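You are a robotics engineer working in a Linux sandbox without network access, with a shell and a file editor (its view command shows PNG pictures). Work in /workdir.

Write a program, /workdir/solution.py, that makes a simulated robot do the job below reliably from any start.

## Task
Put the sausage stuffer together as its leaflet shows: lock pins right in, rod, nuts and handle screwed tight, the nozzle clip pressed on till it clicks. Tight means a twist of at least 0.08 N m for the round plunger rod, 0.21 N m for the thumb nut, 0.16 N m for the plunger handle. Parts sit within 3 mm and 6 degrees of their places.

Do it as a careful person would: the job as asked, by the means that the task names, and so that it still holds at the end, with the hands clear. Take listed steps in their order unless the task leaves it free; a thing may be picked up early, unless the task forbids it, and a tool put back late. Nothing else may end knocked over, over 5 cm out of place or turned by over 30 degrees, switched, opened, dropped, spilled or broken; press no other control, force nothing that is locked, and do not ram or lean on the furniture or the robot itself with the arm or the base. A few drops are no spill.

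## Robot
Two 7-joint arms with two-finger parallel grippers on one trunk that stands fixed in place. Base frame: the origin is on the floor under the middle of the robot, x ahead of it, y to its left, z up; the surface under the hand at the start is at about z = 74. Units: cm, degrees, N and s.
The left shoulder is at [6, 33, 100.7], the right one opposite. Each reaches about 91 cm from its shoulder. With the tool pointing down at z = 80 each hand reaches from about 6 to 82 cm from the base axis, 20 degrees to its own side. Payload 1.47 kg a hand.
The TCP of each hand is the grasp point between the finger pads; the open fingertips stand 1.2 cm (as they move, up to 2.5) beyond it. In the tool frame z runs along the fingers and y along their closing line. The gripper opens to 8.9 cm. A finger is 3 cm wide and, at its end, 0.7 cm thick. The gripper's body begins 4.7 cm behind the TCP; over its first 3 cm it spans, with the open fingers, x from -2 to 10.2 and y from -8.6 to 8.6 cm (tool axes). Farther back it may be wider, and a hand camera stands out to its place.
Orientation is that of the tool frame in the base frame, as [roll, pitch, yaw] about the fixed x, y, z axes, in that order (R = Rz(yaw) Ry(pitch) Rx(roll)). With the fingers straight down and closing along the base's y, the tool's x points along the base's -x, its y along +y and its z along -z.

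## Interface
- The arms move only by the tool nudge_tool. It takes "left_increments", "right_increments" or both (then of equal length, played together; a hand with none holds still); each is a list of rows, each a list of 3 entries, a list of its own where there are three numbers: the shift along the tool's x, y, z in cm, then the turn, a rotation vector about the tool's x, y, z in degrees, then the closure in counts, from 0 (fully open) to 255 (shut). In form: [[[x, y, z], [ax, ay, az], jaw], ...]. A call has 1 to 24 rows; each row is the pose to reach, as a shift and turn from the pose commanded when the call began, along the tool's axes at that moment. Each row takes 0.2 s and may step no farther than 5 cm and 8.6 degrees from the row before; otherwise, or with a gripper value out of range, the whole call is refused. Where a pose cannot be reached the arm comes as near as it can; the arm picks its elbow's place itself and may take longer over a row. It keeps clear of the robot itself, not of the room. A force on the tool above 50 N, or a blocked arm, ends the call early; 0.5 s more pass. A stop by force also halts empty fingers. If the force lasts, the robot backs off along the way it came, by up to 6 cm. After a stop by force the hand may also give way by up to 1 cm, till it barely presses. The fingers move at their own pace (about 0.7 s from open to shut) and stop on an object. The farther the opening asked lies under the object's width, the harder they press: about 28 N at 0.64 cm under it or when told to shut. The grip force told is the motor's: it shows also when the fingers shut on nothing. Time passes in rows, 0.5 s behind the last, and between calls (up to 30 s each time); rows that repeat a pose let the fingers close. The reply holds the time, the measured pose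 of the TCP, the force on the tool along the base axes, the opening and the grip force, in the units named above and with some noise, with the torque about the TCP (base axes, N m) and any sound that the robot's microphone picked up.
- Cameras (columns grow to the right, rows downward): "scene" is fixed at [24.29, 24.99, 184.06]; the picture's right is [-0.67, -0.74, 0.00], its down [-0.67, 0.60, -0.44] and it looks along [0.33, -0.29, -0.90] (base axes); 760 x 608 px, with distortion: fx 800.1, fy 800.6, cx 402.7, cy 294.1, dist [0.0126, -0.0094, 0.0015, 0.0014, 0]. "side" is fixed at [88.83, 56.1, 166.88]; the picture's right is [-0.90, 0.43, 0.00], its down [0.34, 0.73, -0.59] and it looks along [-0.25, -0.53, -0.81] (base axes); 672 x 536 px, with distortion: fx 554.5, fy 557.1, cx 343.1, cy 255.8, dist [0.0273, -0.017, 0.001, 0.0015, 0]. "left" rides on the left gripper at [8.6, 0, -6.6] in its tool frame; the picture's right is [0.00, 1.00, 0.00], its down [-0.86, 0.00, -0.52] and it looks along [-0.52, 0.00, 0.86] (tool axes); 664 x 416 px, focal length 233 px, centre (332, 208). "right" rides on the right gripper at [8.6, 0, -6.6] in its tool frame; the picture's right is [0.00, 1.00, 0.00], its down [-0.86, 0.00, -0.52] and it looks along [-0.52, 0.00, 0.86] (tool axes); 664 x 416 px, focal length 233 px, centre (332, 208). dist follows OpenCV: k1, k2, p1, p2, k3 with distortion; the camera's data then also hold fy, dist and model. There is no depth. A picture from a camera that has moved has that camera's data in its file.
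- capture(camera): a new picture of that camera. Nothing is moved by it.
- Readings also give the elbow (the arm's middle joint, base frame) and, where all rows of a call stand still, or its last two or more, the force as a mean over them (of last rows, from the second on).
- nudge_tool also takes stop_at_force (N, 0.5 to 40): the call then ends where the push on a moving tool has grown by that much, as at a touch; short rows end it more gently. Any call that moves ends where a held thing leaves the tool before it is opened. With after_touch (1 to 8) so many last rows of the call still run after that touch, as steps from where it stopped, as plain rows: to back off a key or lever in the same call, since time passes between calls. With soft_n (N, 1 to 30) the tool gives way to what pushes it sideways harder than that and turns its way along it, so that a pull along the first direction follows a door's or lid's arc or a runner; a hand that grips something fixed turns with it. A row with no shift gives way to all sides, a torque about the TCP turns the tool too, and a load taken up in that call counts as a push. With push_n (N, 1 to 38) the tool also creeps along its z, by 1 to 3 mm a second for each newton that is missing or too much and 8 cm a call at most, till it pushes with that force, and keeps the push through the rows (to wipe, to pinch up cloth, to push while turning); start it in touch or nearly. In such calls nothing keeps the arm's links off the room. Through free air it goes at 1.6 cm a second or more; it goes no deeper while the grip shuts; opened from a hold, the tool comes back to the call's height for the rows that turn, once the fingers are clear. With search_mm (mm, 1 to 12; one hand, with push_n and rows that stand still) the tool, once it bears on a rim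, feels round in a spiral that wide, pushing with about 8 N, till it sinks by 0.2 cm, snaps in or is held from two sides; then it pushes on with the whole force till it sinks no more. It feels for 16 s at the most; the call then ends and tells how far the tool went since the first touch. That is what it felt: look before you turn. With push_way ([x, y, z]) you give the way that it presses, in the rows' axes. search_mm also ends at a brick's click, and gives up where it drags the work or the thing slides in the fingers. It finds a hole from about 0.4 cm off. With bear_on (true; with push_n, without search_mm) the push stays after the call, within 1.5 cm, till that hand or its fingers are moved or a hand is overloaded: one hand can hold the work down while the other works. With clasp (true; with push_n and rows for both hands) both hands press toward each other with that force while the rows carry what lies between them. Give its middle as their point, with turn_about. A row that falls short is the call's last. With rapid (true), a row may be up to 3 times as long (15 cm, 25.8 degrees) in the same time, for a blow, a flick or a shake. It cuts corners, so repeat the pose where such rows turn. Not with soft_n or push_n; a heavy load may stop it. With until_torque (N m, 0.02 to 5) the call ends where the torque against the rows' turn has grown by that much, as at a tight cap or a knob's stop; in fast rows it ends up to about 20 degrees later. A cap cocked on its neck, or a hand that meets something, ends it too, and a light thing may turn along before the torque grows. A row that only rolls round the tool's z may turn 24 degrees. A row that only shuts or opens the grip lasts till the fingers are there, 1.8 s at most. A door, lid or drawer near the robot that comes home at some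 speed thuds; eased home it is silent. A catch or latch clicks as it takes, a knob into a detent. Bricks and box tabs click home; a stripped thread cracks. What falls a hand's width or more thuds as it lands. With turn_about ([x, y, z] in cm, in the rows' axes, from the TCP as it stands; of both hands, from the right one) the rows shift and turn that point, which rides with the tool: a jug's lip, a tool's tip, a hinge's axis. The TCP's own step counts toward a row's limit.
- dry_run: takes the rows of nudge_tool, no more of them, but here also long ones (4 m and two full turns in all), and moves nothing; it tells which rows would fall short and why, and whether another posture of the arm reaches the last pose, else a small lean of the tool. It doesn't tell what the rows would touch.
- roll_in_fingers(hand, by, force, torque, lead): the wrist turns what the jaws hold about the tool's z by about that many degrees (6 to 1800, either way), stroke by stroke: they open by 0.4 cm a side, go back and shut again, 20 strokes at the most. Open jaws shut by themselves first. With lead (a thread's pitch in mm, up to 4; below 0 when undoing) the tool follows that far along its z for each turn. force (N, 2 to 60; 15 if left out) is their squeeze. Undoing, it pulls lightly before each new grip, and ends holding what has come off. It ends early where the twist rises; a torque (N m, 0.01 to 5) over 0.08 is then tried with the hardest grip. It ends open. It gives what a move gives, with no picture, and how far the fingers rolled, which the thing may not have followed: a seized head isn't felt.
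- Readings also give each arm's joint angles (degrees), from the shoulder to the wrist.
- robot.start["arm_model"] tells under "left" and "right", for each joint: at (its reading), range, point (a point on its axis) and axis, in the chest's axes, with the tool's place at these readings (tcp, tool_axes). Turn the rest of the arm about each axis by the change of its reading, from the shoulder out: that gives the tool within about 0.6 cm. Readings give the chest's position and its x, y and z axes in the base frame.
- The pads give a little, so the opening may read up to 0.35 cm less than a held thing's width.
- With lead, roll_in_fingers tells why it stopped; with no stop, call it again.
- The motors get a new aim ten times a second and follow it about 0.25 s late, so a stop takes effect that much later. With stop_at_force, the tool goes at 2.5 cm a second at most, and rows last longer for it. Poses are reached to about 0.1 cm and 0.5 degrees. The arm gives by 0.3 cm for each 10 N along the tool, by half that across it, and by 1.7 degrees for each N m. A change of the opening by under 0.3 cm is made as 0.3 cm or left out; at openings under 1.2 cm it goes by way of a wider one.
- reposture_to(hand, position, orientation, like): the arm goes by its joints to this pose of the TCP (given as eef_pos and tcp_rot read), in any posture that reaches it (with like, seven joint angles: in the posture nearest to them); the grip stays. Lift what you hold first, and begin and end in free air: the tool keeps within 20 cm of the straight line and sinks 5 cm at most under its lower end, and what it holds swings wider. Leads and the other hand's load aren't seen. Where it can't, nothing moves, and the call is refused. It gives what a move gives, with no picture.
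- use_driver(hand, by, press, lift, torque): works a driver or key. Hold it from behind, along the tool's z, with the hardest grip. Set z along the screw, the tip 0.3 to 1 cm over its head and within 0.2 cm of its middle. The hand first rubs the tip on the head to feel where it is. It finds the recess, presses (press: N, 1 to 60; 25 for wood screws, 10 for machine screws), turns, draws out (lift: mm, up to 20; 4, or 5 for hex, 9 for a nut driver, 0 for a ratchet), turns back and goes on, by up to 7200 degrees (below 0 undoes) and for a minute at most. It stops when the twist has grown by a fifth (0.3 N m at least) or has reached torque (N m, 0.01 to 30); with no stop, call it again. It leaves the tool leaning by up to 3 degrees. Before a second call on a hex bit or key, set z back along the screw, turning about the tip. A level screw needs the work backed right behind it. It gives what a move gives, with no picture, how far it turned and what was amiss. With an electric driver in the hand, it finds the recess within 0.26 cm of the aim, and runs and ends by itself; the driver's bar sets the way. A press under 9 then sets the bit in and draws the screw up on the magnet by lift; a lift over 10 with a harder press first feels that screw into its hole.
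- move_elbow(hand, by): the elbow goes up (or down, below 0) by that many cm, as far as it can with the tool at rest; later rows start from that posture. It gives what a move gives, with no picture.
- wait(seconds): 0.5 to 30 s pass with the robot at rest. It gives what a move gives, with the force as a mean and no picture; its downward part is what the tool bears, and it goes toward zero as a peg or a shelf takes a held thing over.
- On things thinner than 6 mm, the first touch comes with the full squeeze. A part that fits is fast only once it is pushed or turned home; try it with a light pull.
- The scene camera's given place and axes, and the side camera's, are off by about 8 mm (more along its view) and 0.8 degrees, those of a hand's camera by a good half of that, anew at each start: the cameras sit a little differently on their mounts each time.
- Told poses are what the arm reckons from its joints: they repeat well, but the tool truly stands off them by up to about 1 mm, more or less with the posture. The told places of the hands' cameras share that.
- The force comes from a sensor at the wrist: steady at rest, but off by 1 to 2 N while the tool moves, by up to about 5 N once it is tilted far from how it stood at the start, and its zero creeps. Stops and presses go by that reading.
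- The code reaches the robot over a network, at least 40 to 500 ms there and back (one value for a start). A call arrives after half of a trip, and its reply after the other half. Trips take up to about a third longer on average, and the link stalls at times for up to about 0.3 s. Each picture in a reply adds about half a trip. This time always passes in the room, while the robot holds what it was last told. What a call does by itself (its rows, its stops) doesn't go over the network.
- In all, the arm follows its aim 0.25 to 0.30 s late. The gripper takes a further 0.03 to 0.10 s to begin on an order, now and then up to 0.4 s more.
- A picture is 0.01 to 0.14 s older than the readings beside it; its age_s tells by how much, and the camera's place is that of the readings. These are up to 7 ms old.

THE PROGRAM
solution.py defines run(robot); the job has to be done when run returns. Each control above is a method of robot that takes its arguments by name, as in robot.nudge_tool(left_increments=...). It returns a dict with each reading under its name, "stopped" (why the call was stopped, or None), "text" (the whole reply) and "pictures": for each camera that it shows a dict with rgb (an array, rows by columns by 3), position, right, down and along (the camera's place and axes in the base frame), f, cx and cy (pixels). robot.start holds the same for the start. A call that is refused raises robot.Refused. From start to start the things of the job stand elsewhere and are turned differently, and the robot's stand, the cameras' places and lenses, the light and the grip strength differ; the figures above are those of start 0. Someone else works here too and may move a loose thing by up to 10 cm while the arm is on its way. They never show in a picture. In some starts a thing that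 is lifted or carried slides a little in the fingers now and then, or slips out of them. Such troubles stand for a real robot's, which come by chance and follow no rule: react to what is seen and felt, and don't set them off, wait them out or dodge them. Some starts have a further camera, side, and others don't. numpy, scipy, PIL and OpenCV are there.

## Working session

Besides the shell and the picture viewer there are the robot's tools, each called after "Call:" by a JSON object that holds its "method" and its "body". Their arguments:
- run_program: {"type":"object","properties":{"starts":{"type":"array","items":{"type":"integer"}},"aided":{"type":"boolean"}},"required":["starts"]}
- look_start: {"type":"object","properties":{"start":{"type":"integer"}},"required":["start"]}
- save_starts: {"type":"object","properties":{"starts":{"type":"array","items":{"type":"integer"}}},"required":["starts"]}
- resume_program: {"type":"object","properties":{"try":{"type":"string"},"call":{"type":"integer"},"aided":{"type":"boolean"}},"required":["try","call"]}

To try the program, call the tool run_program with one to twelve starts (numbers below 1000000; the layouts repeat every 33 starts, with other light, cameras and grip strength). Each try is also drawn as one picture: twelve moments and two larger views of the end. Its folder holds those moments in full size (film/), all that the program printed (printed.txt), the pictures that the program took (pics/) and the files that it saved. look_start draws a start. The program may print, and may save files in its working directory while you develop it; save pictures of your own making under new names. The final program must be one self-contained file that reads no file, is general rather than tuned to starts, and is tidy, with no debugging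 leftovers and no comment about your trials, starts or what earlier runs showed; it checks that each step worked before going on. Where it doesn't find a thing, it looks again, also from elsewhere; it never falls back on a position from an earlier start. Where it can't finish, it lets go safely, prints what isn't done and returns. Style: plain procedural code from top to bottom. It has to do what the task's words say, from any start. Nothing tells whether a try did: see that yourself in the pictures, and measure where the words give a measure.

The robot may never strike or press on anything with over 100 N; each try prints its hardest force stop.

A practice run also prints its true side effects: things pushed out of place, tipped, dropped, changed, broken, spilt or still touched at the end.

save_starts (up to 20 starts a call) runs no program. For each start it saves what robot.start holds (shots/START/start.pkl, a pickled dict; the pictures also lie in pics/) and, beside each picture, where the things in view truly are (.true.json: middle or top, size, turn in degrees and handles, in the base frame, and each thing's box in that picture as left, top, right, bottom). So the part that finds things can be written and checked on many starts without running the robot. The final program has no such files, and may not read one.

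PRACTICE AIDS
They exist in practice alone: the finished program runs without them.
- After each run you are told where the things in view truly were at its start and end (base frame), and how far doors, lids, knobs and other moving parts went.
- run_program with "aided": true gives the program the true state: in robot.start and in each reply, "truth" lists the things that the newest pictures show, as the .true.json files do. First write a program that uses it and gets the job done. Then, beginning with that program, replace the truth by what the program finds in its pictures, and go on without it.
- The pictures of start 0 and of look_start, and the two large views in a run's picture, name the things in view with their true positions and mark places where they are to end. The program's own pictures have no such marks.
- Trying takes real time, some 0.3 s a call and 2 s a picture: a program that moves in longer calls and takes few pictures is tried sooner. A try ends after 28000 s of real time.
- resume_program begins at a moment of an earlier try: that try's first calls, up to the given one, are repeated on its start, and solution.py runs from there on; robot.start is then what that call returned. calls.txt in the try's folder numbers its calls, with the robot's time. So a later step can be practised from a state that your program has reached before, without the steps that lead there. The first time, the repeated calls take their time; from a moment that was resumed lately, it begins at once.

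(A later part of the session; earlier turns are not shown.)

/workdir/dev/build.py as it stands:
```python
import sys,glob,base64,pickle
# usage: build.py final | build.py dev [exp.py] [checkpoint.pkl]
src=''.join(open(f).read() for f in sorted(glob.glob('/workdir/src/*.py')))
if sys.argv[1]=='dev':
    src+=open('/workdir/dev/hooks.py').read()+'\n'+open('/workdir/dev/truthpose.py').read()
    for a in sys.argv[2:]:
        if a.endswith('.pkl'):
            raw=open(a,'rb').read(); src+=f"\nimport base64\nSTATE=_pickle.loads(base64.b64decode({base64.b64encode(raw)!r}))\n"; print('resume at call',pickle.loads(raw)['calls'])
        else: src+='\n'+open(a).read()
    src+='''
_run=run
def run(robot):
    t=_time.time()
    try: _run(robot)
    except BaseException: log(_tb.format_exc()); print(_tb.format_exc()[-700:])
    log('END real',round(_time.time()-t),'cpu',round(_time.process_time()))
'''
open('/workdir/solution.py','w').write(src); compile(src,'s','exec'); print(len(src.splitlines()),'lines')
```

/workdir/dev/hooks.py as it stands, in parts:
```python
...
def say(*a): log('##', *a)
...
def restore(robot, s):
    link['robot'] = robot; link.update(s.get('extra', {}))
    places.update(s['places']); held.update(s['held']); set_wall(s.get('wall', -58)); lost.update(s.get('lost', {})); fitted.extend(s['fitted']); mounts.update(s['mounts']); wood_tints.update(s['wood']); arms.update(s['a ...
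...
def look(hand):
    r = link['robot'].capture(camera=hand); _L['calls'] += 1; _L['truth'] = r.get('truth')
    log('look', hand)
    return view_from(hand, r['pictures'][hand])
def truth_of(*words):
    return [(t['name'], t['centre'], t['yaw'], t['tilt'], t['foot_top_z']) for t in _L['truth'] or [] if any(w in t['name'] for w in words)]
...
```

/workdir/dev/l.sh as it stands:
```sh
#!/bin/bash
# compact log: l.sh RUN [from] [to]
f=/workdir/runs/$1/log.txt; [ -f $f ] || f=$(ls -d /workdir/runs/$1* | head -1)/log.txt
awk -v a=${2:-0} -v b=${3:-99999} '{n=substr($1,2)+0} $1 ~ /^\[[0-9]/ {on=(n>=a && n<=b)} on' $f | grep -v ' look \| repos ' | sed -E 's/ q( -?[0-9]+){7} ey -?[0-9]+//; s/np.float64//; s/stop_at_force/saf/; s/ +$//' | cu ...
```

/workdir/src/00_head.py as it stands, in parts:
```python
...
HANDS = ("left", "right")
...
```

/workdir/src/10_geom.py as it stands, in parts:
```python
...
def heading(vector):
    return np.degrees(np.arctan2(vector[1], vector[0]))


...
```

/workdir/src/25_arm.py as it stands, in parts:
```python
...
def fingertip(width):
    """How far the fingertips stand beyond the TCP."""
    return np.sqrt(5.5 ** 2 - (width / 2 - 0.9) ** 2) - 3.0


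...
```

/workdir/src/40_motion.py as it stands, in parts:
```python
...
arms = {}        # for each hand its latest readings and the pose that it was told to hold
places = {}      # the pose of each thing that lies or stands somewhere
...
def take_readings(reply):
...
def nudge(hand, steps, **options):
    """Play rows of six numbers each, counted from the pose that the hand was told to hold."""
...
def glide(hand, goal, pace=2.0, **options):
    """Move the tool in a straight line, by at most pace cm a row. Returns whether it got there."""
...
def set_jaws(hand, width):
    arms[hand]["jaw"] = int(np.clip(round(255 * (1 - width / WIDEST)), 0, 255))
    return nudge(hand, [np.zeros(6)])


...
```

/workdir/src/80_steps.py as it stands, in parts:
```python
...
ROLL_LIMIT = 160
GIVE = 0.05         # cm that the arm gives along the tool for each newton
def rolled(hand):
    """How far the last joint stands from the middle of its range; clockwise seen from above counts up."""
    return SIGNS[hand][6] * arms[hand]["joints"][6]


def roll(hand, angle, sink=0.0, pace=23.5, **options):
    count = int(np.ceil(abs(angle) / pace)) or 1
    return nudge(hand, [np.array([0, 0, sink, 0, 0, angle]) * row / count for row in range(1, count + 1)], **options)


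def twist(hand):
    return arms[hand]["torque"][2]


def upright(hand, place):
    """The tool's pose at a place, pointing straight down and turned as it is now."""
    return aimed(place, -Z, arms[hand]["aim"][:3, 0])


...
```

```bash
cd /workdir && cat dev/truthpose.py | head -30 && cat > dev/exp2.py <<'EOF'
def run(robot):
    restore(robot, STATE); take_readings(robot.start); hand = "right"
    for h in HANDS: arms[h].update(aim=arms[h]["pose"], crept=False)
    arms[hand].update(jaw=255, gripped=2.2); places.pop("handle", None)
    place = np.r_[60.86, -3.33, 74 + 25.34 + fingertip(0)]
    set_jaws(hand, 3.5)
    glide(hand, upright(hand, place + 1.5 * Z), 1.0)
    set_jaws(hand, 0)
    def tr():
        look(hand); say(truth_of("handle", "piston"))
    for k, force in enumerate((30, 30, 35, 35)):
        tr()
        yaw = [t[2] for t in truth_of("handle")][0]
        want = (heading(arms[hand]["aim"][:3, 0]) - yaw) % 180    # clockwise turn that lays tool x along the bar
        roll(hand, (rolled(hand) + want + ROLL_LIMIT) % 180 - ROLL_LIMIT - rolled(hand))
        zero, weightless = twist(hand), arms[hand]["force"][2]
        glide(hand, upright(hand, place - 0.5 * Z), 0.2, stop_at_force=4)
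        if k % 2 == 0:
            for _ in range(3):
                nudge(hand, [np.array([0, 0, GIVE * (force + weightless - arms[hand]["force"][2]), 0, 0, 0])] * 2)
            for _ in range(5): roll(hand, 30, pace=5)
        else:
            roll(hand, 0, push_n=force)
            r = roll(hand, 120, pace=5, push_n=force, until_torque=0.28); say(r["text"][:600])
        glide(hand, upright(hand, place + 1.5 * Z), 0.5)
    tr()
EOF
python3 dev/build.py dev dev/exp2.py runs/038_start4/cp_handle.pkl; grep -n "^67[345]" runs/038_start4/calls.txt | cut -c1-150
```

```text
NAMES={'stuffer base':'base','yellow gasket':'gasket','white piston':'piston','blue seal':'seal','steel barrel':'barrel','square post':'post','lock pin':'pin','red crossbar':'crossbar','white nozzle':'nozzle','thumb nut':'nut','round plunger rod':'rod','plunger handle':'handle','nozzle clip':'clip'}
def truth_poses(T,flip=False):
    P={}; cnt={}
    for t in sorted(T,key=lambda t:-t['centre'][1]):
        if t['name'] not in NAMES: continue
        k=NAMES[t['name']]; n=k
        if k in('post','pin','nut'): cnt[k]=cnt.get(k,0)+1; n=f'{k} {cnt[k]}'
        R=turn(z=t['yaw']+90)
        if k in('handle','clip') and t['tilt']>45: R=R@turn(y=-90 if flip else 90)
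        if k=='crossbar' or k=='post': R=turn(z=wrapped(t['yaw']+90,180))
        mid=np.array([0,0,3.7]) if k=='base' else middle_of(k)
        P[n]=shift(*t['centre'])@R@shift(*-mid)
        if k in('base','piston','barrel','nut','crossbar') and t['foot_top_z'][0]<74.1: P[n][2,3]=BENCH
    return P
def truth_fixtures(P):
    g,s=P['gasket'][:3,3],P['seal'][:3,3]; m=(g*1.06+s*0.94)/2
    F={'rails':shift(m[0],m[1],BENCH)@turn(z=heading(g-s)-90)}
    if 'rod' in P: F['rack']=shift(*P['rod'][:2,3],BENCH)@turn(z=heading(P['post 1'][:3,0]))
    if 'nozzle' in P: F['cradle']=shift(z=-2.8)@P['nozzle']
    b=P['base'][:3,3]
    F['leaflet']=shift(b[0]+10.5,b[1],BENCH)
    return F
resume at call 574
2422 lines
673:673 1304.1 s nudge_tool
674:674 1305.2 s nudge_tool
675:675 1307.7 s nudge_tool
```

```bash
cd /workdir && sed -n 666,672p runs/038_start4/calls.txt
```

```text
666 1291.9 s nudge_tool
667 1293.6 s nudge_tool
668 1294.8 s nudge_tool
669 1295.7 s nudge_tool
670 1298.4 s nudge_tool
671 1299.6 s nudge_tool
672 1301.0 s nudge_tool
```

Call:
{"method": "resume_program", "body": {"try": "038_start4", "call": 670, "aided": true}}

```text
start 4: the program ran to its end; ended at 1362 s after 42 calls; force stops 0; side effects: none; picture: runs/039_start4/film.png
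truly, at the start (base frame, cm): stuffer base middle [69.6, -3.6, 77.7], turned -83.0 degrees; yellow gasket middle [52.4, -22.2, 75.5], turned -85.0 degrees; white piston middle [69.3, -22.3, 76.3], turned 156.0 degrees; blue seal middle [53.3, -33.7, 75.6], turned -85.0 degrees; steel barrel middle [35.2, -10.5, 79.0], turned -4.0 degrees; square post middle [73.5, 25.5, 84.3], turned -90.0 degrees; lock pin middle [52.7, 5.1, 74.8], turned -103.0 degrees; square post middle [73.5, 15.5, 84.3], turned -90.0 degrees; lock pin middle [57.2, 0.9, 74.8], turned -89.0 degrees; red crossbar middle [68.2, -43.9, 74.7], turned 172.0 degrees; white nozzle middle [61.0, 25.3, 76.8], turned -90.0 degrees; thumb nut middle [57.4, -5.5, 74.9], turned 96.0 degrees; thumb nut middle [49.6, -1.7, 74.9], turned 73.0 degrees; round plunger rod middle [73.5, 20.5, 81.1], turned -90.0 degrees; plunger handle middle [63.3, 14.8, 75.1], turned 141.0 degrees; nozzle clip middle [43.9, 28.6, 74.7], turned -164.0 degrees
truly, at the end (base frame, cm): stuffer base middle [60.9, -3.3, 77.7], turned -88.0 degrees; yellow gasket middle [61.0, -3.3, 80.3], turned -143.0 degrees; white piston middle [60.8, -3.2, 83.7], turned -142.0 degrees; blue seal middle [60.8, -3.2, 82.8], turned -84.0 degrees; steel barrel middle [60.9, -3.2, 85.6], turned -94.0 degrees; square post middle [60.6, 4.9, 85.1], turned -90.0 degrees; lock pin middle [59.8, 4.9, 77.6], turned -91.0 degrees; square post middle [61.2, -11.5, 85.1], turned -90.0 degrees; lock pin middle [60.4, -11.5, 77.6], turned -87.0 degrees; red crossbar middle [60.9, -3.3, 92.7], turned -87.0 degrees; white nozzle middle [61.0, 25.3, 76.8], turned -90.0 degrees; thumb nut middle [61.2, -11.5, 94.3], turned 142.0 degrees; thumb nut middle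 [60.5, 4.9, 94.3], turned 125.0 degrees; round plunger rod middle [60.8, -3.2, 91.2], turned -180.0 degrees; plunger handle middle [60.8, -3.2, 97.9], turned 69.0 degrees; nozzle clip middle [43.9, 28.6, 74.7], turned -164.0 degrees
```

```bash
cd /workdir; W=420 dev/l.sh 039_start4 | sed -E 's/\| -?1[78][0-9.]+ -?[0-9.]+/|/'
```

```text
[575 1292s] nudge r 1r j154  60.89 -3.42 100.16 | -88.4 F 0.4 -0.3 0.1 T 0.08 0.09 0.00 w 3.48 0.0
[576 1293s] nudge r 4r j154  60.86 -3.30 103.24 | -88.4 F 0.2 -0.2 0.2 T 0.05 0.05 0.00 w 3.48 0.1
[577 1295s] nudge r 1r j255  60.86 -3.30 103.24 | -88.4 F 0.2 -0.2 -0.2 T 0.06 0.05 0.00 w 0.0 22.4
[578 1295s] ## [('white piston', [60.9, -3.3, 83.7], -133.0, 0, [81.4, 86.0]), ('plunger handle', [60.9, -3.3, 97.9], 92.0, 0, [96.3, 99.5])]
[579 1297s] nudge r 8r j255  60.86 -3.30 103.27 | 92.4 F 0.2 -0.5 0.1 T 0.10 0.06 0.00 w 0.0 22.0
[580 1300s] nudge r 11r j255 {'saf': 4} 60.88 -3.29 101.94 | 92.1 F -0.3 -0.3 0.9 T 0.04 0.05 -0.01 w 0.0 22.6  STOP row 11 (right hand): force as was asked; the commanded pose now lies on the row's line, as far along as the to ["stopped in row 11 (right hand): the force on the tool changed by as much as was asked; the commanded pose now lies on the row's line, as far along as the tool got"]
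[581 1301s] nudge r 2r j255  60.92 -3.25 101.94 | 92.1 F -3.7 -2.3 18.9 T -0.15 0.18 -0.02 w 0.0 22.3
[582 1302s] nudge r 2r j255  60.90 -3.27 101.92 | 92.0 F -3.4 -2.5 23.6 T -0.16 0.22 -0.01 w 0.0 22.0
[583 1304s] nudge r 2r j255  60.92 -3.25 101.92 | 92.0 F -4.1 -3.1 26.9 T -0.18 0.21 -0.01 w 0.0 21.8
[584 1306s] nudge r 6r j255  61.28 -3.44 101.91 | 62.1 F 2.5 -2.8 26.8 T -0.36 0.20 0.14 w 0.0 22.0
[585 1308s] nudge r 6r j255  61.48 -3.81 101.93 | 32.1 F 4.8 -6.8 27.6 T -0.33 0.33 0.20 w 0.0 22.4
[586 1310s] nudge r 6r j255  61.57 -4.28 101.97 | 1.9 F 3.4 -13.1 28.4 T -0.28 0.40 0.29 w 0.0 22.5
[587 1312s] nudge r 6r j255  61.54 -4.42 102.00 | -28.1 F -1.0 -16.7 29.7 T -0.19 0.45 0.29 w 0.0 22.4
[588 1314s] nudge r 6r j255  61.43 -4.41 101.99 | -58.3 F -2.8 -16.2 29.5 T -0.19 0.38 0.25 w 0.0 22.0
[589 1316s] nudge r 8r j255  60.85 -3.32 103.27 | -58.0 F 0.2 -0.4 0.1 T 0.10 0.05 0.00 w 0.0 22.2
[590 1316s] ## [('white piston', [60.8, -3.2, 83.7], -138.0, 0, [81.4, 86.0]), ('plunger handle', [60.8, -3.2, 97.9], 76.0, 0, [96.3, 99.5])]
[591 1318s] nudge r 6r j255  60.83 -3.29 103.35 | 76.2 F 0.4 -0.1 0.3 T 0.04 0.07 0.00 w 0.0 22.3
[592 1321s] nudge r 11r j255 {'saf': 4} 60.85 -3.34 101.92 | 75.9 F 0.3 -0.4 0.5 T 0.08 0.09 0.00 w 0.0 22.4  STOP row 11 (right hand): force as was asked; the commanded pose now lies on the row's line, as far along as the to ["stopped in row 11 (right hand): the force on the tool changed by as much as was asked; the commanded pose now lies on the row's line, as far along as the tool got"]
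[593 1322s] nudge r 1r j255 {'push_n': 30} 60.86 -3.33 101.91 | 75.9 F -0.7 -1.3 7.7 T 0.04 0.18 0.02 w 0.0 21.9
[594 1326s] nudge r 24r j255 {'push_n': 30, 'until_torque': 0.28} 61.46 -3.97 101.97 | 27.8 F 0.6 -0.2 0.8 T 0.05 0.10 0.01 w 0.0 22.3  STOP row 12 (right hand): the torque grew by the amount asked; the commanded pose is now the measured one ['stopped in row 12 (right hand): the torque grew by the amount asked; the commanded pose is now the measured one']
[594 1326s] ## t: 1326.3
left_eef_pos: [34.05, 31.01, 104.03]
left_tcp_rot: [180.0, -0.1, -0.1]
left_wrist_force: [0.2, -0.1, -0.5]
left_torque: [-0.02, 0.02, 0.01]
left_grip_width: 4.4
left_grip_force: 0.0
left_joint angles: [3.7, -39.5, 0.3, 138.9, 0.2, 80.5, 3.8]
left_elbow: [-8.59, 33.9, 126.59]
right_eef_pos: [61.46, -3.97, 101.97]
right_tcp_rot: [179.2, -1.0, 27.8]
right_wrist_force: [0.6, -0.2, 0.8]
right_torque: [0.05, 0.1, 0.01]
right_grip_width: 0.0
right_grip_force: 22.3
right_joint angles: [22.5, 31.3, 8.3, 66.0, -5.2, 82.0, 2.5]
right_elbow: [23.9, -24.79, 122.99]
right joints allow a turn about
[595 1328s] nudge r 4r j255  60.92 -3.32 103.21 | 27.7 F 0.4 -0.1 -0.3 T 0.05 0.09 0.01 w 0.0 21.9
[596 1329s] nudge r 1r j255  60.91 -3.33 103.22 | 27.7 F -0.4 0.3 -0.3 T -0.01 -0.02 0.00 w 0.0 22.3
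[597 1329s] ## [('white piston', [60.7, -3.2, 83.7], -139.0, 0, [81.4, 86.0]), ('plunger handle', [60.7, -3.2, 97.9], 74.0, 0, [96.3, 99.5])]
[598 1330s] nudge r 2r j255  60.87 -3.31 103.26 | 74.2 F 0.2 -0.6 0.0 T 0.11 0.05 0.00 w 0.0 22.4
[599 1333s] nudge r 11r j255 {'saf': 4} 60.85 -3.27 101.94 | 73.9 F 0.3 -0.4 0.6 T 0.10 0.07 -0.01 w 0.0 21.1  STOP row 11 (right hand): force as was asked; the commanded pose now lies on the row's line, as far along as the to ["stopped in row 11 (right hand): the force on the tool changed by as much as was asked; the commanded pose now lies on the row's line, as far along as the tool got"]
[600 1334s] nudge r 2r j255  60.87 -3.26 101.92 | 73.9 F -3.2 -2.0 20.6 T -0.16 0.27 -0.01 w 0.0 21.9
[601 1335s] nudge r 2r j255  60.90 -3.25 101.92 | 73.8 F -5.3 -2.9 29.0 T -0.28 0.29 -0.02 w 0.0 22.1
[602 1337s] nudge r 2r j255  60.92 -3.26 101.91 | 73.8 F -5.0 -3.2 32.2 T -0.34 0.29 -0.01 w 0.0 22.2
[603 1339s] nudge r 6r j255  61.36 -3.64 101.93 | 44.0 F 4.3 -4.5 32.0 T -0.37 0.33 0.20 w 0.0 22.0
[604 1340s] nudge r 6r j255  61.58 -4.12 101.92 | 14.1 F 4.9 -10.6 32.8 T -0.35 0.42 0.28 w 0.0 22.3
[605 1342s] nudge r 6r j255  61.58 -4.50 101.94 | -15.9 F 0.8 -16.2 33.9 T -0.20 0.43 0.33 w 0.0 22.2
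[606 1344s] nudge r 6r j255  61.53 -4.54 101.98 | -46.1 F -1.7 -17.3 34.0 T -0.16 0.39 0.30 w 0.0 22.2
[607 1346s] nudge r 6r j255  61.53 -4.33 101.96 | -76.1 F -1.4 -14.6 33.2 T -0.24 0.24 0.26 w 0.0 21.6
[608 1349s] nudge r 9r j255  60.88 -3.41 103.18 | -75.8 F 0.0 -0.2 0.2 T 0.06 0.04 0.00 w 0.0 22.1
[609 1349s] ## [('white piston', [60.8, -3.2, 83.7], -142.0, 0, [81.4, 86.0]), ('plunger handle', [60.8, -3.2, 97.9], 70.0, 0, [96.3, 99.5])]
[610 1352s] nudge r 7r j255  60.91 -3.43 103.26 | 70.3 F 0.2 -0.2 0.0 T 0.06 0.05 0.00 w 0.0 22.1
[611 1355s] nudge r 11r j255 {'saf': 4} 60.90 -3.36 101.92 | 70.1 F 0.1 -0.3 0.5 T 0.06 0.07 0.01 w 0.0 22.9  STOP row 11 (right hand): force as was asked; the commanded pose now lies on the row's line, as far along as the to ["stopped in row 11 (right hand): the force on the tool changed by as much as was asked; the commanded pose now lies on the row's line, as far along as the tool got"]
[612 1356s] nudge r 1r j255 {'push_n': 35} 60.91 -3.36 101.91 | 70.1 F -1.0 -1.1 7.2 T -0.04 0.13 0.02 w 0.0 21.3
[613 1359s] nudge r 24r j255 {'push_n': 35, 'until_torque': 0.28} 61.49 -3.85 101.99 | 33.7 F 0.0 0.0 1.4 T 0.06 0.16 0.02 w 0.0 22.9  STOP row 9 (right hand): the torque grew by the amount asked; the commanded pose is now the measured one ['stopped in row 9 (right hand): the torque grew by the amount asked; the commanded pose is now the measured one']
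[613 1359s] ## t: 1359.2
left_eef_pos: [34.02, 31.01, 104.02]
left_tcp_rot: [180.0, -0.1, -0.1]
left_wrist_force: [0.4, -0.1, -0.9]
left_torque: [-0.01, 0.06, 0.01]
left_grip_width: 4.4
left_grip_force: 0.1
left_joint angles: [3.7, -39.5, 0.3, 138.9, 0.2, 80.5, 3.8]
left_elbow: [-8.59, 33.9, 126.59]
right_eef_pos: [61.49, -3.85, 101.99]
right_tcp_rot: [179.3, -1.2, 33.7]
right_wrist_force: [0.0, 0.0, 1.4]
right_torque: [0.06, 0.16, 0.02]
right_grip_width: 0.0
right_grip_force: 22.9
right_joint angles: [22.0, 31.2, 9.1, 66.2, -5.3, 81.6, -3.2]
right_elbow: [23.91, -24.91, 123.08]
right joints allow a turn abo
[614 1361s] nudge r 4r j255  60.88 -3.32 103.11 | 33.5 F 0.2 -0.4 0.1 T 0.06 0.06 0.00 w 0.0 22.8
[615 1362s] nudge r 1r j255  60.90 -3.35 103.34 | 33.5 F 0.3 -0.4 -0.1 T 0.09 0.08 0.01 w 0.0 22.2
[616 1362s] ## [('white piston', [60.8, -3.2, 83.7], -142.0, 0, [81.4, 86.0]), ('plunger handle', [60.8, -3.2, 97.9], 69.0, 0, [96.3, 99.5])]
[616 1362s] END real 130 cpu 1
```

```bash
cd /workdir && cat > dev/exp2.py <<'EOF'
def run(robot):
    restore(robot, STATE); take_readings(robot.start); hand = "right"
    for h in HANDS: arms[h].update(aim=arms[h]["pose"], crept=False)
    arms[hand].update(jaw=255, gripped=2.2); places.pop("handle", None)
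    def tr():
        look(hand); say([t[1:3] for t in truth_of("handle", "piston", "rod")])
    for k, z in enumerate((100.2, 99.2, 98.2)):
        place = np.r_[60.86, -3.33, z]
        set_jaws(hand, 3.5)
        glide(hand, upright(hand, place), 1.0)
        zero, weightless = twist(hand), arms[hand]["force"][2]
        set_jaws(hand, 0); tr()
        for force in (10, 15, 20, 25):
            nudge(hand, [np.array([0, 0, 0.04 * (force + weightless - arms[hand]["force"][2]), 0, 0, 0])] * 3)
        for _ in range(4): nudge(hand, [np.array([0, 0, 0, 0, 0, 5.0])] * 2)
        tr()
EOF
python3 dev/build.py dev dev/exp2.py runs/038_start4/cp_handle.pkl
```

```text
resume at call 574
2412 lines
```

Call:
{"method": "resume_program", "body": {"try": "038_start4", "call": 670, "aided": true}}

```text
start 4: the program ran to its end; ended at 1334 s after 39 calls; force stops 0; side effects: stuffer handle is still touched; picture: runs/040_start4/film.png
truly, at the start (base frame, cm): stuffer base middle [69.6, -3.6, 77.7], turned -83.0 degrees; yellow gasket middle [52.4, -22.2, 75.5], turned -85.0 degrees; white piston middle [69.3, -22.3, 76.3], turned 156.0 degrees; blue seal middle [53.3, -33.7, 75.6], turned -85.0 degrees; steel barrel middle [35.2, -10.5, 79.0], turned -4.0 degrees; square post middle [73.5, 25.5, 84.3], turned -90.0 degrees; lock pin middle [52.7, 5.1, 74.8], turned -103.0 degrees; square post middle [73.5, 15.5, 84.3], turned -90.0 degrees; lock pin middle [57.2, 0.9, 74.8], turned -89.0 degrees; red crossbar middle [68.2, -43.9, 74.7], turned 172.0 degrees; white nozzle middle [61.0, 25.3, 76.8], turned -90.0 degrees; thumb nut middle [57.4, -5.5, 74.9], turned 96.0 degrees; thumb nut middle [49.6, -1.7, 74.9], turned 73.0 degrees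; round plunger rod middle [73.5, 20.5, 81.1], turned -90.0 degrees; plunger handle middle [63.3, 14.8, 75.1], turned 141.0 degrees; nozzle clip middle [43.9, 28.6, 74.7], turned -164.0 degrees
truly, at the end (base frame, cm): stuffer base middle [60.9, -3.3, 77.7], turned -88.0 degrees; yellow gasket middle [61.0, -3.3, 80.3], turned -143.0 degrees; white piston middle [61.1, -3.2, 83.7], turned -171.0 degrees; blue seal middle [61.0, -3.2, 82.8], turned -112.0 degrees; steel barrel middle [61.0, -3.2, 85.6], turned -94.0 degrees; square post middle [60.7, 4.9, 85.1], turned -90.0 degrees; lock pin middle [59.8, 4.8, 77.6], turned -91.0 degrees; square post middle [61.3, -11.5, 85.1], turned -90.0 degrees; lock pin middle [60.4, -11.5, 77.6], turned -87.0 degrees; red crossbar middle [61.1, -3.3, 92.7], turned -87.0 degrees; white nozzle middle [61.0, 25.3, 76.8], turned -90.0 degrees; thumb nut middle [61.4, -11.4, 94.3], turned 142.0 degrees; thumb nut middle [60.7, 4.9, 94.3], turned 125.0 degrees; round plunger rod middle [61.1, -3.2, 91.2], turned 151.0 degrees; plunger handle middle [61.1, -3.1, 97.9], turned 32.0 degrees; nozzle clip middle [43.9, 28.6, 74.7], turned -164.0 degrees
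```

```bash
cd /workdir; W=200 dev/l.sh 040_start4 | sed -E 's/^\[([0-9]+) [0-9]+s\] nudge r//'
```

```text
 1r j154  60.89 -3.42 100.16 | 180.0 -0.1 -88.4 F 0.4 -0.3 0.1 T 0.08 0.09 0.00 w 3.48 0.0
 1r j154  60.89 -3.28 100.17 | 180.0 -0.2 -88.4 F 0.3 -0.1 0.0 T 0.05 0.07 0.00 w 3.48 0.1
 1r j255  60.90 -3.29 100.18 | -179.9 -0.2 -88.4 F 0.2 -0.3 0.2 T 0.06 0.04 0.01 w 2.2 27.9
[578 1294s] ## [([60.9, -3.3, 83.7], -133.0), ([60.9, -3.3, 91.2], -171.0), ([60.9, -3.3, 97.9], 92.0)]
 3r j255  60.90 -3.29 100.17 | -179.9 -0.1 -88.4 F -0.5 -0.7 5.5 T -0.03 0.20 0.01 w 2.2 28.1
 3r j255  60.91 -3.28 100.17 | -179.9 -0.1 -88.4 F -1.2 -1.3 9.1 T -0.03 0.31 0.01 w 2.2 28.1
 3r j255  60.93 -3.27 100.17 | -179.8 -0.1 -88.4 F -2.4 -1.9 15.1 T -0.14 0.40 0.01 w 2.2 28.2
 3r j255  60.92 -3.27 100.16 | -179.5 -0.1 -88.4 F -2.6 -2.1 19.6 T -0.24 0.36 0.02 w 2.2 27.9
 2r j255  60.93 -3.27 100.16 | -179.4 0.0 -93.0 F -2.2 -2.2 19.5 T -0.25 0.32 0.14 w 2.2 27.7
 2r j255  60.94 -3.26 100.15 | -179.4 0.1 -98.0 F -2.4 -1.9 19.4 T -0.23 0.35 0.18 w 2.2 27.7
 2r j255  61.01 -3.24 100.15 | -179.3 0.2 -102.9 F -0.5 -1.6 19.2 T -0.23 0.36 0.20 w 2.2 27.8
 2r j255  61.06 -3.26 100.14 | -179.2 0.6 -107.8 F -0.3 -1.0 19.0 T -0.17 0.35 0.23 w 2.2 27.9
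[587 1304s] ## [([61.1, -3.2, 83.7], -138.0), ([61.0, -3.2, 91.2], -176.0), ([61.0, -3.2, 97.9], 72.0)]
 1r j154  61.05 -3.25 100.14 | -179.3 0.5 -107.9 F 0.3 -0.1 -0.2 T 0.05 0.06 0.00 w 3.48 0.1
 1r j154  60.86 -3.29 99.19 | 179.9 -0.1 -108.4 F 0.1 0.0 -0.2 T 0.03 0.04 0.01 w 3.52 0.0
 1r j255  60.89 -3.29 99.23 | 179.9 -0.1 -108.4 F 1.3 -0.4 1.4 T -0.01 0.02 0.01 w 2.2 27.7
[591 1308s] ## [([61.0, -3.2, 83.7], -138.0), ([60.9, -3.2, 91.2], -176.0), ([60.9, -3.2, 98.0], 72.0)]
 3r j255  60.93 -3.32 99.22 | 179.9 -0.1 -108.3 F 1.4 -0.7 5.7 T -0.05 0.19 0.02 w 2.2 27.8
 3r j255  60.95 -3.32 99.20 | -179.9 0.1 -108.3 F 1.6 -1.1 9.1 T -0.07 0.24 0.03 w 2.2 27.9
 3r j255  60.98 -3.32 99.18 | -179.8 0.3 -108.3 F 1.0 -1.9 13.6 T -0.05 0.29 0.03 w 2.2 28.2
 3r j255  61.01 -3.32 99.17 | -179.7 0.4 -108.3 F -1.2 -2.7 18.4 T -0.07 0.33 0.03 w 2.2 28.3
 2r j255  61.00 -3.31 99.17 | -179.6 0.4 -112.8 F -0.4 -3.4 18.4 T 0.06 0.27 0.24 w 2.2 27.8
 2r j255  61.04 -3.30 99.17 | -179.5 0.6 -117.8 F -0.3 -3.0 18.2 T 0.07 0.30 0.26 w 2.2 27.9
 2r j255  60.99 -3.29 99.17 | -179.5 0.6 -122.7 F -0.8 -3.4 19.7 T 0.04 0.37 0.26 w 2.2 27.8
 2r j255  61.02 -3.28 99.17 | -179.6 0.6 -127.7 F -1.8 -3.3 18.6 T 0.02 0.30 0.23 w 2.2 27.0
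[600 1319s] ## [([61.0, -3.2, 83.7], -151.0), ([61.0, -3.2, 91.2], 172.0), ([61.0, -3.2, 97.9], 53.0)]
 1r j154  61.01 -3.29 99.17 | -179.6 0.6 -127.8 F 0.4 -0.5 0.1 T 0.10 0.08 0.00 w 3.52 0.2
 1r j154  60.88 -3.26 98.28 | -180.0 0.4 -128.3 F 0.3 0.0 0.2 T 0.03 0.05 0.01 w 3.52 0.0
 1r j255  60.87 -3.34 98.24 | -179.7 -0.1 -128.3 F 1.3 -1.7 1.2 T 0.05 0.08 0.00 w 2.2 28.0
[604 1323s] ## [([61.0, -3.2, 83.7], -152.0), ([61.0, -3.2, 91.2], 171.0), ([60.9, -3.1, 97.9], 52.0)]
 3r j255  60.91 -3.34 98.23 | -179.8 -0.1 -128.3 F 0.2 -3.5 6.1 T 0.03 0.25 0.03 w 2.2 28.0
 3r j255  60.89 -3.35 98.23 | -179.8 0.0 -128.2 F 1.1 -2.4 9.2 T -0.04 0.32 0.04 w 2.2 28.2
 3r j255  60.92 -3.34 98.21 | -179.7 0.1 -128.3 F -1.4 -4.6 15.6 T -0.09 0.42 0.06 w 2.2 27.9
 3r j255  60.97 -3.36 98.21 | -179.8 0.4 -128.2 F -2.5 -4.2 18.9 T -0.16 0.31 0.04 w 2.2 28.1
 2r j255  61.01 -3.36 98.20 | -179.9 0.7 -132.6 F -1.8 -3.7 18.5 T -0.14 0.25 0.27 w 2.2 27.8
 2r j255  60.97 -3.35 98.20 | -179.8 0.6 -137.7 F -2.9 -5.1 18.8 T 0.05 0.27 0.27 w 2.2 27.4
 2r j255  61.02 -3.33 98.20 | -179.8 0.6 -143.0 F -2.3 -4.2 18.7 T 0.05 0.24 0.23 w 2.2 27.7
 2r j255  60.99 -3.32 98.20 | -179.8 0.7 -148.0 F -3.3 -4.5 19.1 T 0.00 0.27 0.26 w 2.2 28.5
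[613 1334s] ## [([61.1, -3.2, 83.7], -171.0), ([61.1, -3.2, 91.2], 152.0), ([61.1, -3.1, 97.9], 33.0)]
[613 1334s] END real 78 cpu 1
```

```bash
cd /workdir && for s in 0 2 4 8 15 24 21 27; do echo -n "$s: "; grep -o "j255.* w [0-9.]* [0-9.]*" runs/038_start$s/log.txt | awk '{print $NF}' | sort -n | awk '{a[NR]=$1} END{print a[int(NR*0.7)]}'; done; W=190 dev/l.sh 038_start8 690 900 | grep -v "nudge" | cut -c1-170 | head -40
```

```text
0: 28.0
2: 28.1
4: 28.0
8: 28.1
15: 28.0
24: 28.1
21: 28.0
27: 28.0
[691 1226s] grip handle ('right', '61.00 -1.10 101.18 | -180.0 0.0 74.9', (1.63)) cpu 0.1
[694 1228s] refit handle 60.89 -0.56 97.58 | 1.5 0.0 -23.5 moved -0.13 0.49 -0.00 share 0.53
[694 1228s] refit handle 61.22 0.21 97.55 | 1.5 0.0 -23.9 moved 0.20 1.26 -0.03 share 0.57
[699 1234s] held handle change 0.37 0.05 0.25 0.14 6.17 1.35 share 0.31
[699 1234s] held handle change -0.29 0.02 1.06 0.01 1.37 -0.15 share 0.65
[701 1239s] held handle change -0.00 -0.01 0.10 0.02 2.17 0.10 share 0.51
[701 1239s] held handle change -0.05 -0.01 0.21 0.03 1.93 0.26 share 0.52
[701 1239s] machine moved -0.14 -0.04 -0.02 0.00 -0.00 -0.02 share 0.51
[701 1239s] top rod 60.83 -1.19 off seat 0.12 0.02 share 0.29
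[702 1241s] PRINT Trouble: the handle met something on its way.
[702 1241s] RECOVER (True,) held ['handle'] lost []
[703 1242s] grip handle ('right', '39.00 0.00 77.60 | 180.0 0.0 -90.0', (0.65)) cpu 0.2
[703 1242s] grip handle ('right', '48.00 12.00 77.60 | 180.0 0.0 90.0', (0.67)) cpu 0.1
[703 1242s] grip handle ('right', '39.00 -9.00 77.60 | 180.0 0.0 90.0', (0.48)) cpu 0.1
[703 1242s] grip handle ('right', '39.00 -6.00 77.60 | 180.0 0.0 126.0', (0.49)) cpu 0.1
[703 1242s] grip handle ('right', '36.00 3.00 77.60 | 180.0 0.0 126.0', (0.72)) cpu 0.2
[703 1242s] grip handle ('right', '36.00 12.00 77.60 | 180.0 0.0 -54.0', (1.15)) cpu 0.2
[703 1242s] grip handle ('right', '42.00 9.00 77.60 | 180.0 0.0 -18.0', (0.79)) cpu 0.2
[703 1242s] grip handle ('right', '36.00 0.00 77.60 | -180.0 0.0 162.0', (0.67)) cpu 0.2
[703 1242s] grip handle ('right', '39.00 -9.00 77.60 | 180.0 0.0 -18.0', (0.48)) cpu 0.1
[703 1242s] grip handle ('right', '42.00 9.00 77.60 | 180.0 0.0 -162.0', (0.71)) cpu 0.2
[703 1242s] grip handle ('right', '36.00 0.00 77.60 | 180.0 0.0 -162.0', (0.66)) cpu 0.2
[703 1242s] grip handle ('right', '42.00 -12.00 77.60 | 180.0 0.0 18.0', (0.47)) cpu 0.1
[703 1242s] grip handle ('right', '39.00 6.00 77.60 | 180.0 0.0 54.0', (0.85)) cpu 0.2
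[703 1242s] grip handle ('right', '36.00 -3.00 77.60 | 180.0 0.0 54.0', (0.53)) cpu 0.2
[703 1242s] grip handle ('right', '45.00 12.00 77.60 | 180.0 0.0 54.0', (0.8)) cpu 0.2
[705 1249s] PRINT Trouble: the right arm met something on its way.
[705 1249s] RECOVER (False,) held ['handle'] lost []
[707 1252s] held handle change 0.04 -0.01 -0.07 0.02 -1.17 0.38 share 0.36
[707 1252s] held handle change 0.23 0.01 -0.38 0.01 0.56 0.60 share 0.48
[707 1252s] machine moved -0.03 0.01 -0.00 0.00 -0.00 0.18 share 0.49
[707 1252s] top rod 60.80 -1.17 off seat 0.12 0.02 share 0.27
[708 1255s] PRINT Trouble: the handle met something on its way.
[708 1255s] RECOVER (True,) held ['handle'] lost []
[709 1256s] grip handle ('right', '39.00 0.00 77.60 | 180.0 0.0 -90.0', (0.65)) cpu 0.3
[709 1256s] grip handle ('right', '48.00 12.00 77.60 | 180.0 0.0 90.0', (0.67)) cpu 0.2
[709 1256s] grip handle ('right', '39.00 -9.00 77.60 | 180.0 0.0 -90.0', (0.48)) cpu 0.1
[709 1256s] grip handle ('right', '39.00 -6.00 77.60 | 180.0 0.0 -54.0', (0.48)) cpu 0.1
[709 1256s] grip handle ('right', '36.00 3.00 77.60 | 180.0 0.0 126.0', (0.71)) cpu 0.2
[709 1256s] grip handle ('right', '36.00 12.00 77.60 | 180.0 0.0 -54.0', (1.14)) cpu 0.3
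```

```bash
cd /workdir && for s in 27 21; do W=170 dev/l.sh 038_start$s 25 200 | grep -v "nudge\|judged\|] find" | head -32; echo; done
```

```text
[34 95s] calibrated 0.85 14 left -0.22 0.37 -0.04 0.09 -0.12 -0.43 right 0.34 0.11 0.06 0.27 0.08 -0.28 base 66.41 9.04 74.09 | 0.0 -0.0 -7.8
[34 95s] CHECKPOINT bring_base_near
[34 95s] grip crossbar ('left', '35.99 -17.93 76.93 | -180.0 -15.0 -84.4', (1.23)) cpu 0.3
[34 95s] grip crossbar ('right', '44.99 -26.93 76.93 | -180.0 -15.0 -84.4', (0.79)) cpu 0.1
[34 95s] grip crossbar ('right', '36.00 -27.00 76.63 | 180.0 0.0 95.6', (1.44)) cpu 0.2
[34 95s] grip crossbar ('right', '38.96 -20.94 76.93 | -180.0 -15.0 -57.4', (0.78)) cpu 0.2
[34 95s] grip crossbar ('right', '44.96 -26.94 76.93 | -180.0 -15.0 -57.4', (0.99)) cpu 0.2
[34 95s] grip crossbar ('right', '69.00 -27.00 76.63 | 180.0 0.0 122.6', (0.52)) cpu 0.1
[34 95s] grip crossbar ('right', '42.06 -30.04 76.93 | -180.0 15.0 -30.4', (1.47)) cpu 0.2
[34 95s] grip crossbar ('right', '42.06 -18.04 76.93 | 180.0 -15.0 149.6', (0.64)) cpu 0.2
[34 95s] grip crossbar ('right', '69.00 -24.00 76.63 | 180.0 0.0 149.6', (0.51)) cpu 0.1
[34 95s] grip crossbar ('right', '42.07 -33.00 76.93 | -180.0 15.0 -3.4', (1.32)) cpu 0.2
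[34 95s] grip crossbar ('left', '42.07 39.00 76.93 | -180.0 15.0 -3.4', (0.61)) cpu 0.1
[34 95s] grip crossbar ('right', '69.00 -33.00 76.63 | -180.0 -0.0 -3.4', (0.6)) cpu 0.1
[34 95s] grip crossbar ('right', '66.00 -33.00 76.63 | -180.0 0.0 23.6', (0.62)) cpu 0.1
[34 95s] grip crossbar ('left', '42.07 36.03 76.93 | -180.0 15.0 23.6', (0.61)) cpu 0.1
[34 95s] grip crossbar ('right', '42.07 -23.97 76.93 | -180.0 15.0 23.6', (0.64)) cpu 0.2
[34 95s] grip crossbar ('right', '39.14 -26.83 77.05 | -180.0 30.0 50.6', (1.2)) cpu 0.2
[34 95s] grip crossbar ('right', '66.00 -30.00 76.63 | 180.0 0.0 -129.4', (0.56)) cpu 0.1
[34 95s] grip crossbar ('left', '39.00 24.00 76.63 | 180.0 0.0 -129.4', (0.54)) cpu 0.1
[34 95s] grip crossbar ('right', '42.02 -26.93 76.93 | 180.0 -15.0 -102.4', (0.79)) cpu 0.1
[34 95s] grip crossbar ('right', '66.00 -30.00 76.63 | 180.0 0.0 -102.4', (0.55)) cpu 0.1
[34 95s] grip crossbar ('right', '36.00 -12.00 76.63 | 180.0 0.0 -102.4', (0.66)) cpu 0.2
[34 95s] grip crossbar ('right', '64.47 -17.76 77.05 | -180.0 30.0 -84.4', (3.24)) cpu 0.3
[38 107s] refit crossbar 64.18 -14.46 74.04 | 0.0 -0.0 5.6 moved 0.03 0.07 0.02 share 0.87
[43 113s] held crossbar change 0.02 -0.00 -0.08 0.03 -0.18 -0.05 share 0.72
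[43 113s] held crossbar change 0.02 -0.00 -0.08 0.04 -0.19 -0.06 share 0.71
[44 116s] LOST crossbar 53.13 -18.49 83.57 | -3.3 -0.6 18.9 [('red crossbar', [64.2, -14.5, 76.7], -84.0, 0, [76.0, 77.5])]
[44 116s] PRINT Trouble: the crossbar slipped out of the fingers.
[44 116s] RECOVER (False,) held [] lost ['crossbar']
[66 155s] grip clip ('left', '44.79 24.35 76.74 | -180.0 30.0 121.6', (4.87)) cpu 0.6
[66 155s] grip clip ('left', '38.39 18.99 76.52 | 180.0 -60.0 -58.4', (5.61)) cpu 0.7

[34 95s] calibrated 0.79 14 left 0.45 0.57 -0.24 -0.21 -0.32 -0.26 right 0.03 -0.27 0.83 0.25 -0.25 -0.27 base 68.00 9.10 74.03 | 0.0 -0.0 -22.5
[34 95s] CHECKPOINT bring_base_near
[34 95s] grip pin 1 ('right', '39.49 24.83 76.72 | -180.0 -60.0 -18.2', (10.2)) cpu 0.6
[34 95s] grip pin 1 ('left', '34.17 30.60 77.09 | 180.0 30.0 161.8', (12.09)) cpu 0.3
[34 95s] grip pin 1 ('left', '34.17 0.60 77.09 | 180.0 30.0 161.8', (14.09)) cpu 0.3
[34 95s] grip pin 1 ('right', '39.89 23.06 77.00 | -180.0 -45.0 24.2', (11.45)) cpu 0.3
[34 95s] grip pin 1 ('right', '34.25 29.21 77.09 | 180.0 30.0 -155.8', (14.95)) cpu 0.3
[34 95s] grip pin 1 ('left', '39.89 -3.94 77.00 | -180.0 -45.0 24.2', (9.39)) cpu 0.3
[34 95s] grip pin 1 ('left', '44.08 24.88 77.00 | -180.0 -45.0 66.5', (7.59)) cpu 0.3
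[34 95s] grip pin 1 ('right', '34.95 12.58 76.72 | -180.0 -60.0 66.5', (5.43)) cpu 0.4
[34 95s] grip pin 1 ('right', '34.95 21.58 76.72 | -180.0 -60.0 66.5', (5.8)) cpu 0.4
[34 95s] grip pin 1 ('left', '39.62 22.18 77.09 | 180.0 30.0 -71.1', (9.09)) cpu 0.3
[34 95s] grip pin 1 ('right', '36.85 -2.50 76.72 | -180.0 -60.0 108.9', (8.12)) cpu 0.4
[34 95s] grip pin 1 ('left', '39.75 30.82 77.00 | -180.0 -45.0 108.9', (7.68)) cpu 0.2
[34 95s] grip pin 1 None cpu 0.3
[34 95s] grip pin 1 ('left', '37.69 29.07 77.09 | 180.0 30.0 -28.8', (9.13)) cpu 0.3
[34 95s] grip pin 1 ('right', '38.32 -1.27 76.72 | -180.0 -60.0 151.2', (6.93)) cpu 0.3
[34 95s] grip pin 1 ('left', '44.57 24.62 76.72 | -180.0 -60.0 -166.4', (6.64)) cpu 0.3
[34 95s] grip pin 1 ('left', '38.24 30.54 77.00 | -180.0 -45.0 -166.4', (9.05)) cpu 0.2
[34 95s] grip pin 1 None cpu 0.3
[34 95s] grip pin 1 ('left', '43.29 25.91 77.00 | -180.0 -45.0 -124.1', (7.44)) cpu 0.3
[34 95s] grip pin 1 ('left', '37.48 20.19 76.72 | -180.0 -60.0 -124.1', (4.55)) cpu 0.3
[34 95s] grip pin 1 ('left', '37.29 31.91 77.00 | -180.0 -45.0 -124.1', (9.26)) cpu 0.3
[34 95s] grip pin 1 ('left', '44.67 29.28 77.00 | -180.0 -45.0 -81.7', (9.09)) cpu 0.2
[34 95s] grip pin 1 ('left', '35.62 20.62 76.72 | -180.0 -60.0 -81.7', (5.7)) cpu 0.3
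[34 95s] grip pin 1 ('left', '35.62 29.62 76.72 | -180.0 -60.0 -81.7', (6.1)) cpu 0.2
[34 95s] grip pin 1 ('left', '39.96 25.68 76.72 | -180.0 -60.0 -39.4', (6.97)) cpu 0.3
[34 95s] grip pin 1 ('left', '33.96 31.68 76.72 | -180.0 -60.0 -39.4', (6.69)) cpu 0.2
[34 95s] grip pin 1 ('left', '34.51 1.22 77.09 | 180.0 30.0 140.6', (10.57)) cpu 0.3
[34 95s] grip pin 1 ('left', '47.40 15.10 76.67 | -180.0 0.0 -18.2', (0.15)) cpu 0.1
[37 110s] refit pin 1 46.61 15.53 74.81 | -0.0 -0.0 -21.0 moved 0.02 0.03 0.00 share 0.85
[42 116s] held pin 1 change -0.01 0.01 -0.12 0.03 -0.76 0.64 share 0.65
```

```bash
cd /workdir && cat > dev/k.sh <<'EOF'
#!/bin/bash
# key lines only: k.sh RUN from to
W=${W:-170} /workdir/dev/l.sh "$@" | grep -v "] grip \|judged\|] find\|] nudge" 
EOF
chmod +x dev/k.sh; ls -d runs/028*; W=150 dev/l.sh 028 | grep "j255" | sed -E 's/^\[([0-9]+) [0-9]+s\] nudge //' | awk '{ if ($0 ~ /F/) print }' | sed -n 1,400p | awk '{for(i=1;i<=NF;i++) if($i=="F" && $(i+3)>7) print}' | head -14; echo; dev/k.sh 038_start27 45 200 | head -14; dev/k.sh 038_start21 38 200 | head -12
```

```text
runs/028_start8
r 8r j255 {'push_n': 10, 'until_torque': 0.06} 60.55 -0.91 100.22 | -179.5 -0.1 -89.9 F -1.3 -2.2 8.8 T -0.37 0.09 0.04 w 2.21 27.9
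r 8r j255 {'push_n': 10, 'until_torque': 0.06} 60.58 -0.75 99.48 | -179.5 -0.1 -89.6 F 1.0 -0.4 8.7 T -0.22 0.17 0.03 w 2.21 28.2
r 8r j255 {'push_n': 10, 'until_torque': 0.06} 60.58 -0.73 98.73 | -179.5 -0.0 -89.6 F 0.4 0.5 9.4 T -0.28 0.21 0.02 w 2.21 27.8
r 8r j255 {'push_n': 10, 'until_torque': 0.06} 60.55 -0.80 98.03 | -179.6 -0.2 -89.3 F -0.9 -1.0 10.0 T -0.26 0.35 0.03 w 2.16 27.5
r 8r j255 {'push_n': 10, 'until_torque': 0.06} 60.52 -0.89 97.34 | -179.4 -0.2 -89.7 F -0.6 -2.3 9.3 T -0.27 0.30 0.04 w 2.16 28.2
r 8r j255 {'push_n': 10, 'until_torque': 0.06} 60.51 -0.70 96.62 | -179.5 -0.1 -89.6 F 0.5 0.0 9.8 T -0.17 0.29 0.04 w 2.16 27.8

[70 193s] refit clip 47.90 20.83 74.76 | -121.7 90.0 0.0 moved 0.02 -0.01 -0.01 share 0.93
[75 199s] held clip change -0.05 -0.01 0.07 0.03 0.99 -0.11 share 0.81
[77 203s] held clip change -0.01 0.01 0.01 -0.07 -0.23 -0.10 share 0.80
[82 209s] refit clip 45.15 24.02 74.66 | -15.6 90.0 0.0 moved 0.07 -0.00 0.00 share 0.91
[85 222s] refit pin 1 49.32 13.71 74.89 | -0.0 0.0 5.6 moved 0.01 -0.04 -0.00 share 0.94
[90 228s] held pin 1 change 0.01 -0.02 -0.05 -0.01 0.85 0.54 share 0.87
[92 233s] held pin 1 change 0.02 0.01 -0.02 -0.03 -0.02 -0.58 share 0.94
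[97 239s] refit pin 1 44.43 14.82 74.82 | -0.0 0.0 176.3 moved -0.07 -0.02 0.00 share 0.91
[100 249s] refit pin 2 49.45 6.68 74.93 | 0.0 -0.0 -12.6 moved 0.05 0.01 0.00 share 0.87
[105 255s] held pin 2 change 0.04 -0.01 -0.04 -0.01 -0.60 -1.01 share 0.67
[105 255s] held pin 2 change 0.06 -0.01 -0.07 0.00 -0.42 -1.01 share 0.68
[105 255s] PRINT Trouble: there is nowhere to put the pin 2 down.
[105 255s] RECOVER (True,) held ['pin 2'] lost []
[105 255s] PRINT Trouble: there is nowhere to put the pin 2 down.
[42 116s] held pin 1 change -0.01 0.01 -0.12 0.03 -0.76 0.64 share 0.65
[42 116s] held pin 1 change 0.13 0.01 -0.27 0.01 0.75 0.62 share 0.66
[42 116s] PRINT Trouble: there is nowhere to put the pin 1 down.
[42 116s] RECOVER (False,) held ['pin 1'] lost []
[45 130s] refit pin 2 50.50 3.17 74.85 | -0.0 0.0 -26.5 moved 0.12 0.07 0.00 share 0.85
[50 137s] held pin 2 change -0.01 -0.00 -0.11 0.04 0.24 0.18 share 0.76
[50 137s] held pin 2 change 0.08 -0.00 -0.21 0.01 0.88 0.08 share 0.76
[50 137s] PRINT Trouble: there is nowhere to put the pin 2 down.
[50 137s] RECOVER (True,) held ['pin 2'] lost []
[50 137s] PRINT Trouble: there is nowhere to put the pin 2 down.
[50 137s] RECOVER (False,) held ['pin 2'] lost []
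[54 152s] refit base 68.21 9.27 74.07 | 0.0 -0.0 -22.5 moved 0.21 0.16 0.05 share 0.84
```

```bash
cd /workdir && for s in 0 2 4 8 15 24; do echo -n "$s rod/nut twists: "; grep "2r j255" runs/038_start$s/log.txt | grep -v "saf\|stop_at\|push" | awk '{for(i=1;i<=NF;i++) if($i=="T") t=$(i+3); for(i=1;i<=NF;i++) if($i=="w") w=$(i+1); if (w<1.6||w>2.7) printf "%s%s ", (w<1.6?"":"n"), t}' | sed 's/0\././g' | cut -c1-330; echo; done; for s in 8 0; do grep "until_torque" runs/038_start$s/log.txt | tail -n 16 | awk '{for(i=1;i<=NF;i++) if($i=="F") printf "%s/%s ", $(i-5), $(i+3)}'; echo; done
```

```text
0 rod/nut twists: .14 .13 n.05 n.06 n.11 n.16 n.17 n.21 n.24 n.37 n.07 n.08 n.12 n.18 n.21 n.29 n.33 n.38 

2 rod/nut twists: .13 .13 n.10 n.11 n.22 n.26 n.30 n.36 n.09 n.08 n.15 n.20 n.25 n.34 n.34 

4 rod/nut twists: .13 .10 .16 .17 n.07 n.07 n.10 n.13 n.17 n.22 n.27 n.37 n.34 n.09 n.07 n.11 n.15 n.15 n.20 n.23 n.25 n.30 n.34 n.43 

8 rod/nut twists: .10 .10 .13 n.02 n.03 n.05 n.06 n.09 n.12 n.19 n.16 n.13 n.05 n.21 n.28 n.34 n.07 n.09 n.11 n.13 n.17 n.22 n.33 n.39 

15 rod/nut twists: .10 .11 n.03 n.05 n.08 n.11 n.15 n.21 n.31 n.33 n.02 n.03 n.03 n.01 n.02 n.03 n.05 n.03 n.05 n.02 n.03 n.04 n.05 n.05 n.05 n.04 n.05 n.02 n.04 n.04 n.05 n.06 n.07 n.10 n.10 n.13 n.15 n.17 n.22 n.27 n.30 n.26 n.19 n.17 n.13 n.10 n.15 n.10 n.19 n.23 n.27 n.28 n.37 n.43 

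24 rod/nut twists: .06 .06 .09 .08 .13 .11 n.00 n.00 n-.01 n-.01 n.02 n-.02 n.02 n.01 n.02 n.03 n.08 n.09 n.11 n.11 n.19 n.17 n.14 n.15 n.31 n.33 n.05 n.07 n.14 n.18 n.16 n.25 n.25 n.40 

96.97/0.5 96.85/0.7 96.72/0.5 96.58/0.1 96.50/0.4 96.40/0.1 96.24/0.5 96.20/0.2 100.55/6.5 100.49/6.5 100.47/5.6 100.42/5.9 100.35/4.1 100.26/5.0 100.23/5.0 100.18/0.9 
96.84/-0.1 96.73/0.1 96.67/-0.3 96.53/-0.2 96.48/-0.1 96.34/-0.2 100.41/4.6 100.42/5.9 100.32/4.6 100.31/5.4 100.23/4.6 100.25/5.5 100.12/4.8 100.09/0.4 100.31/0.2 100.41/-0.2 
```

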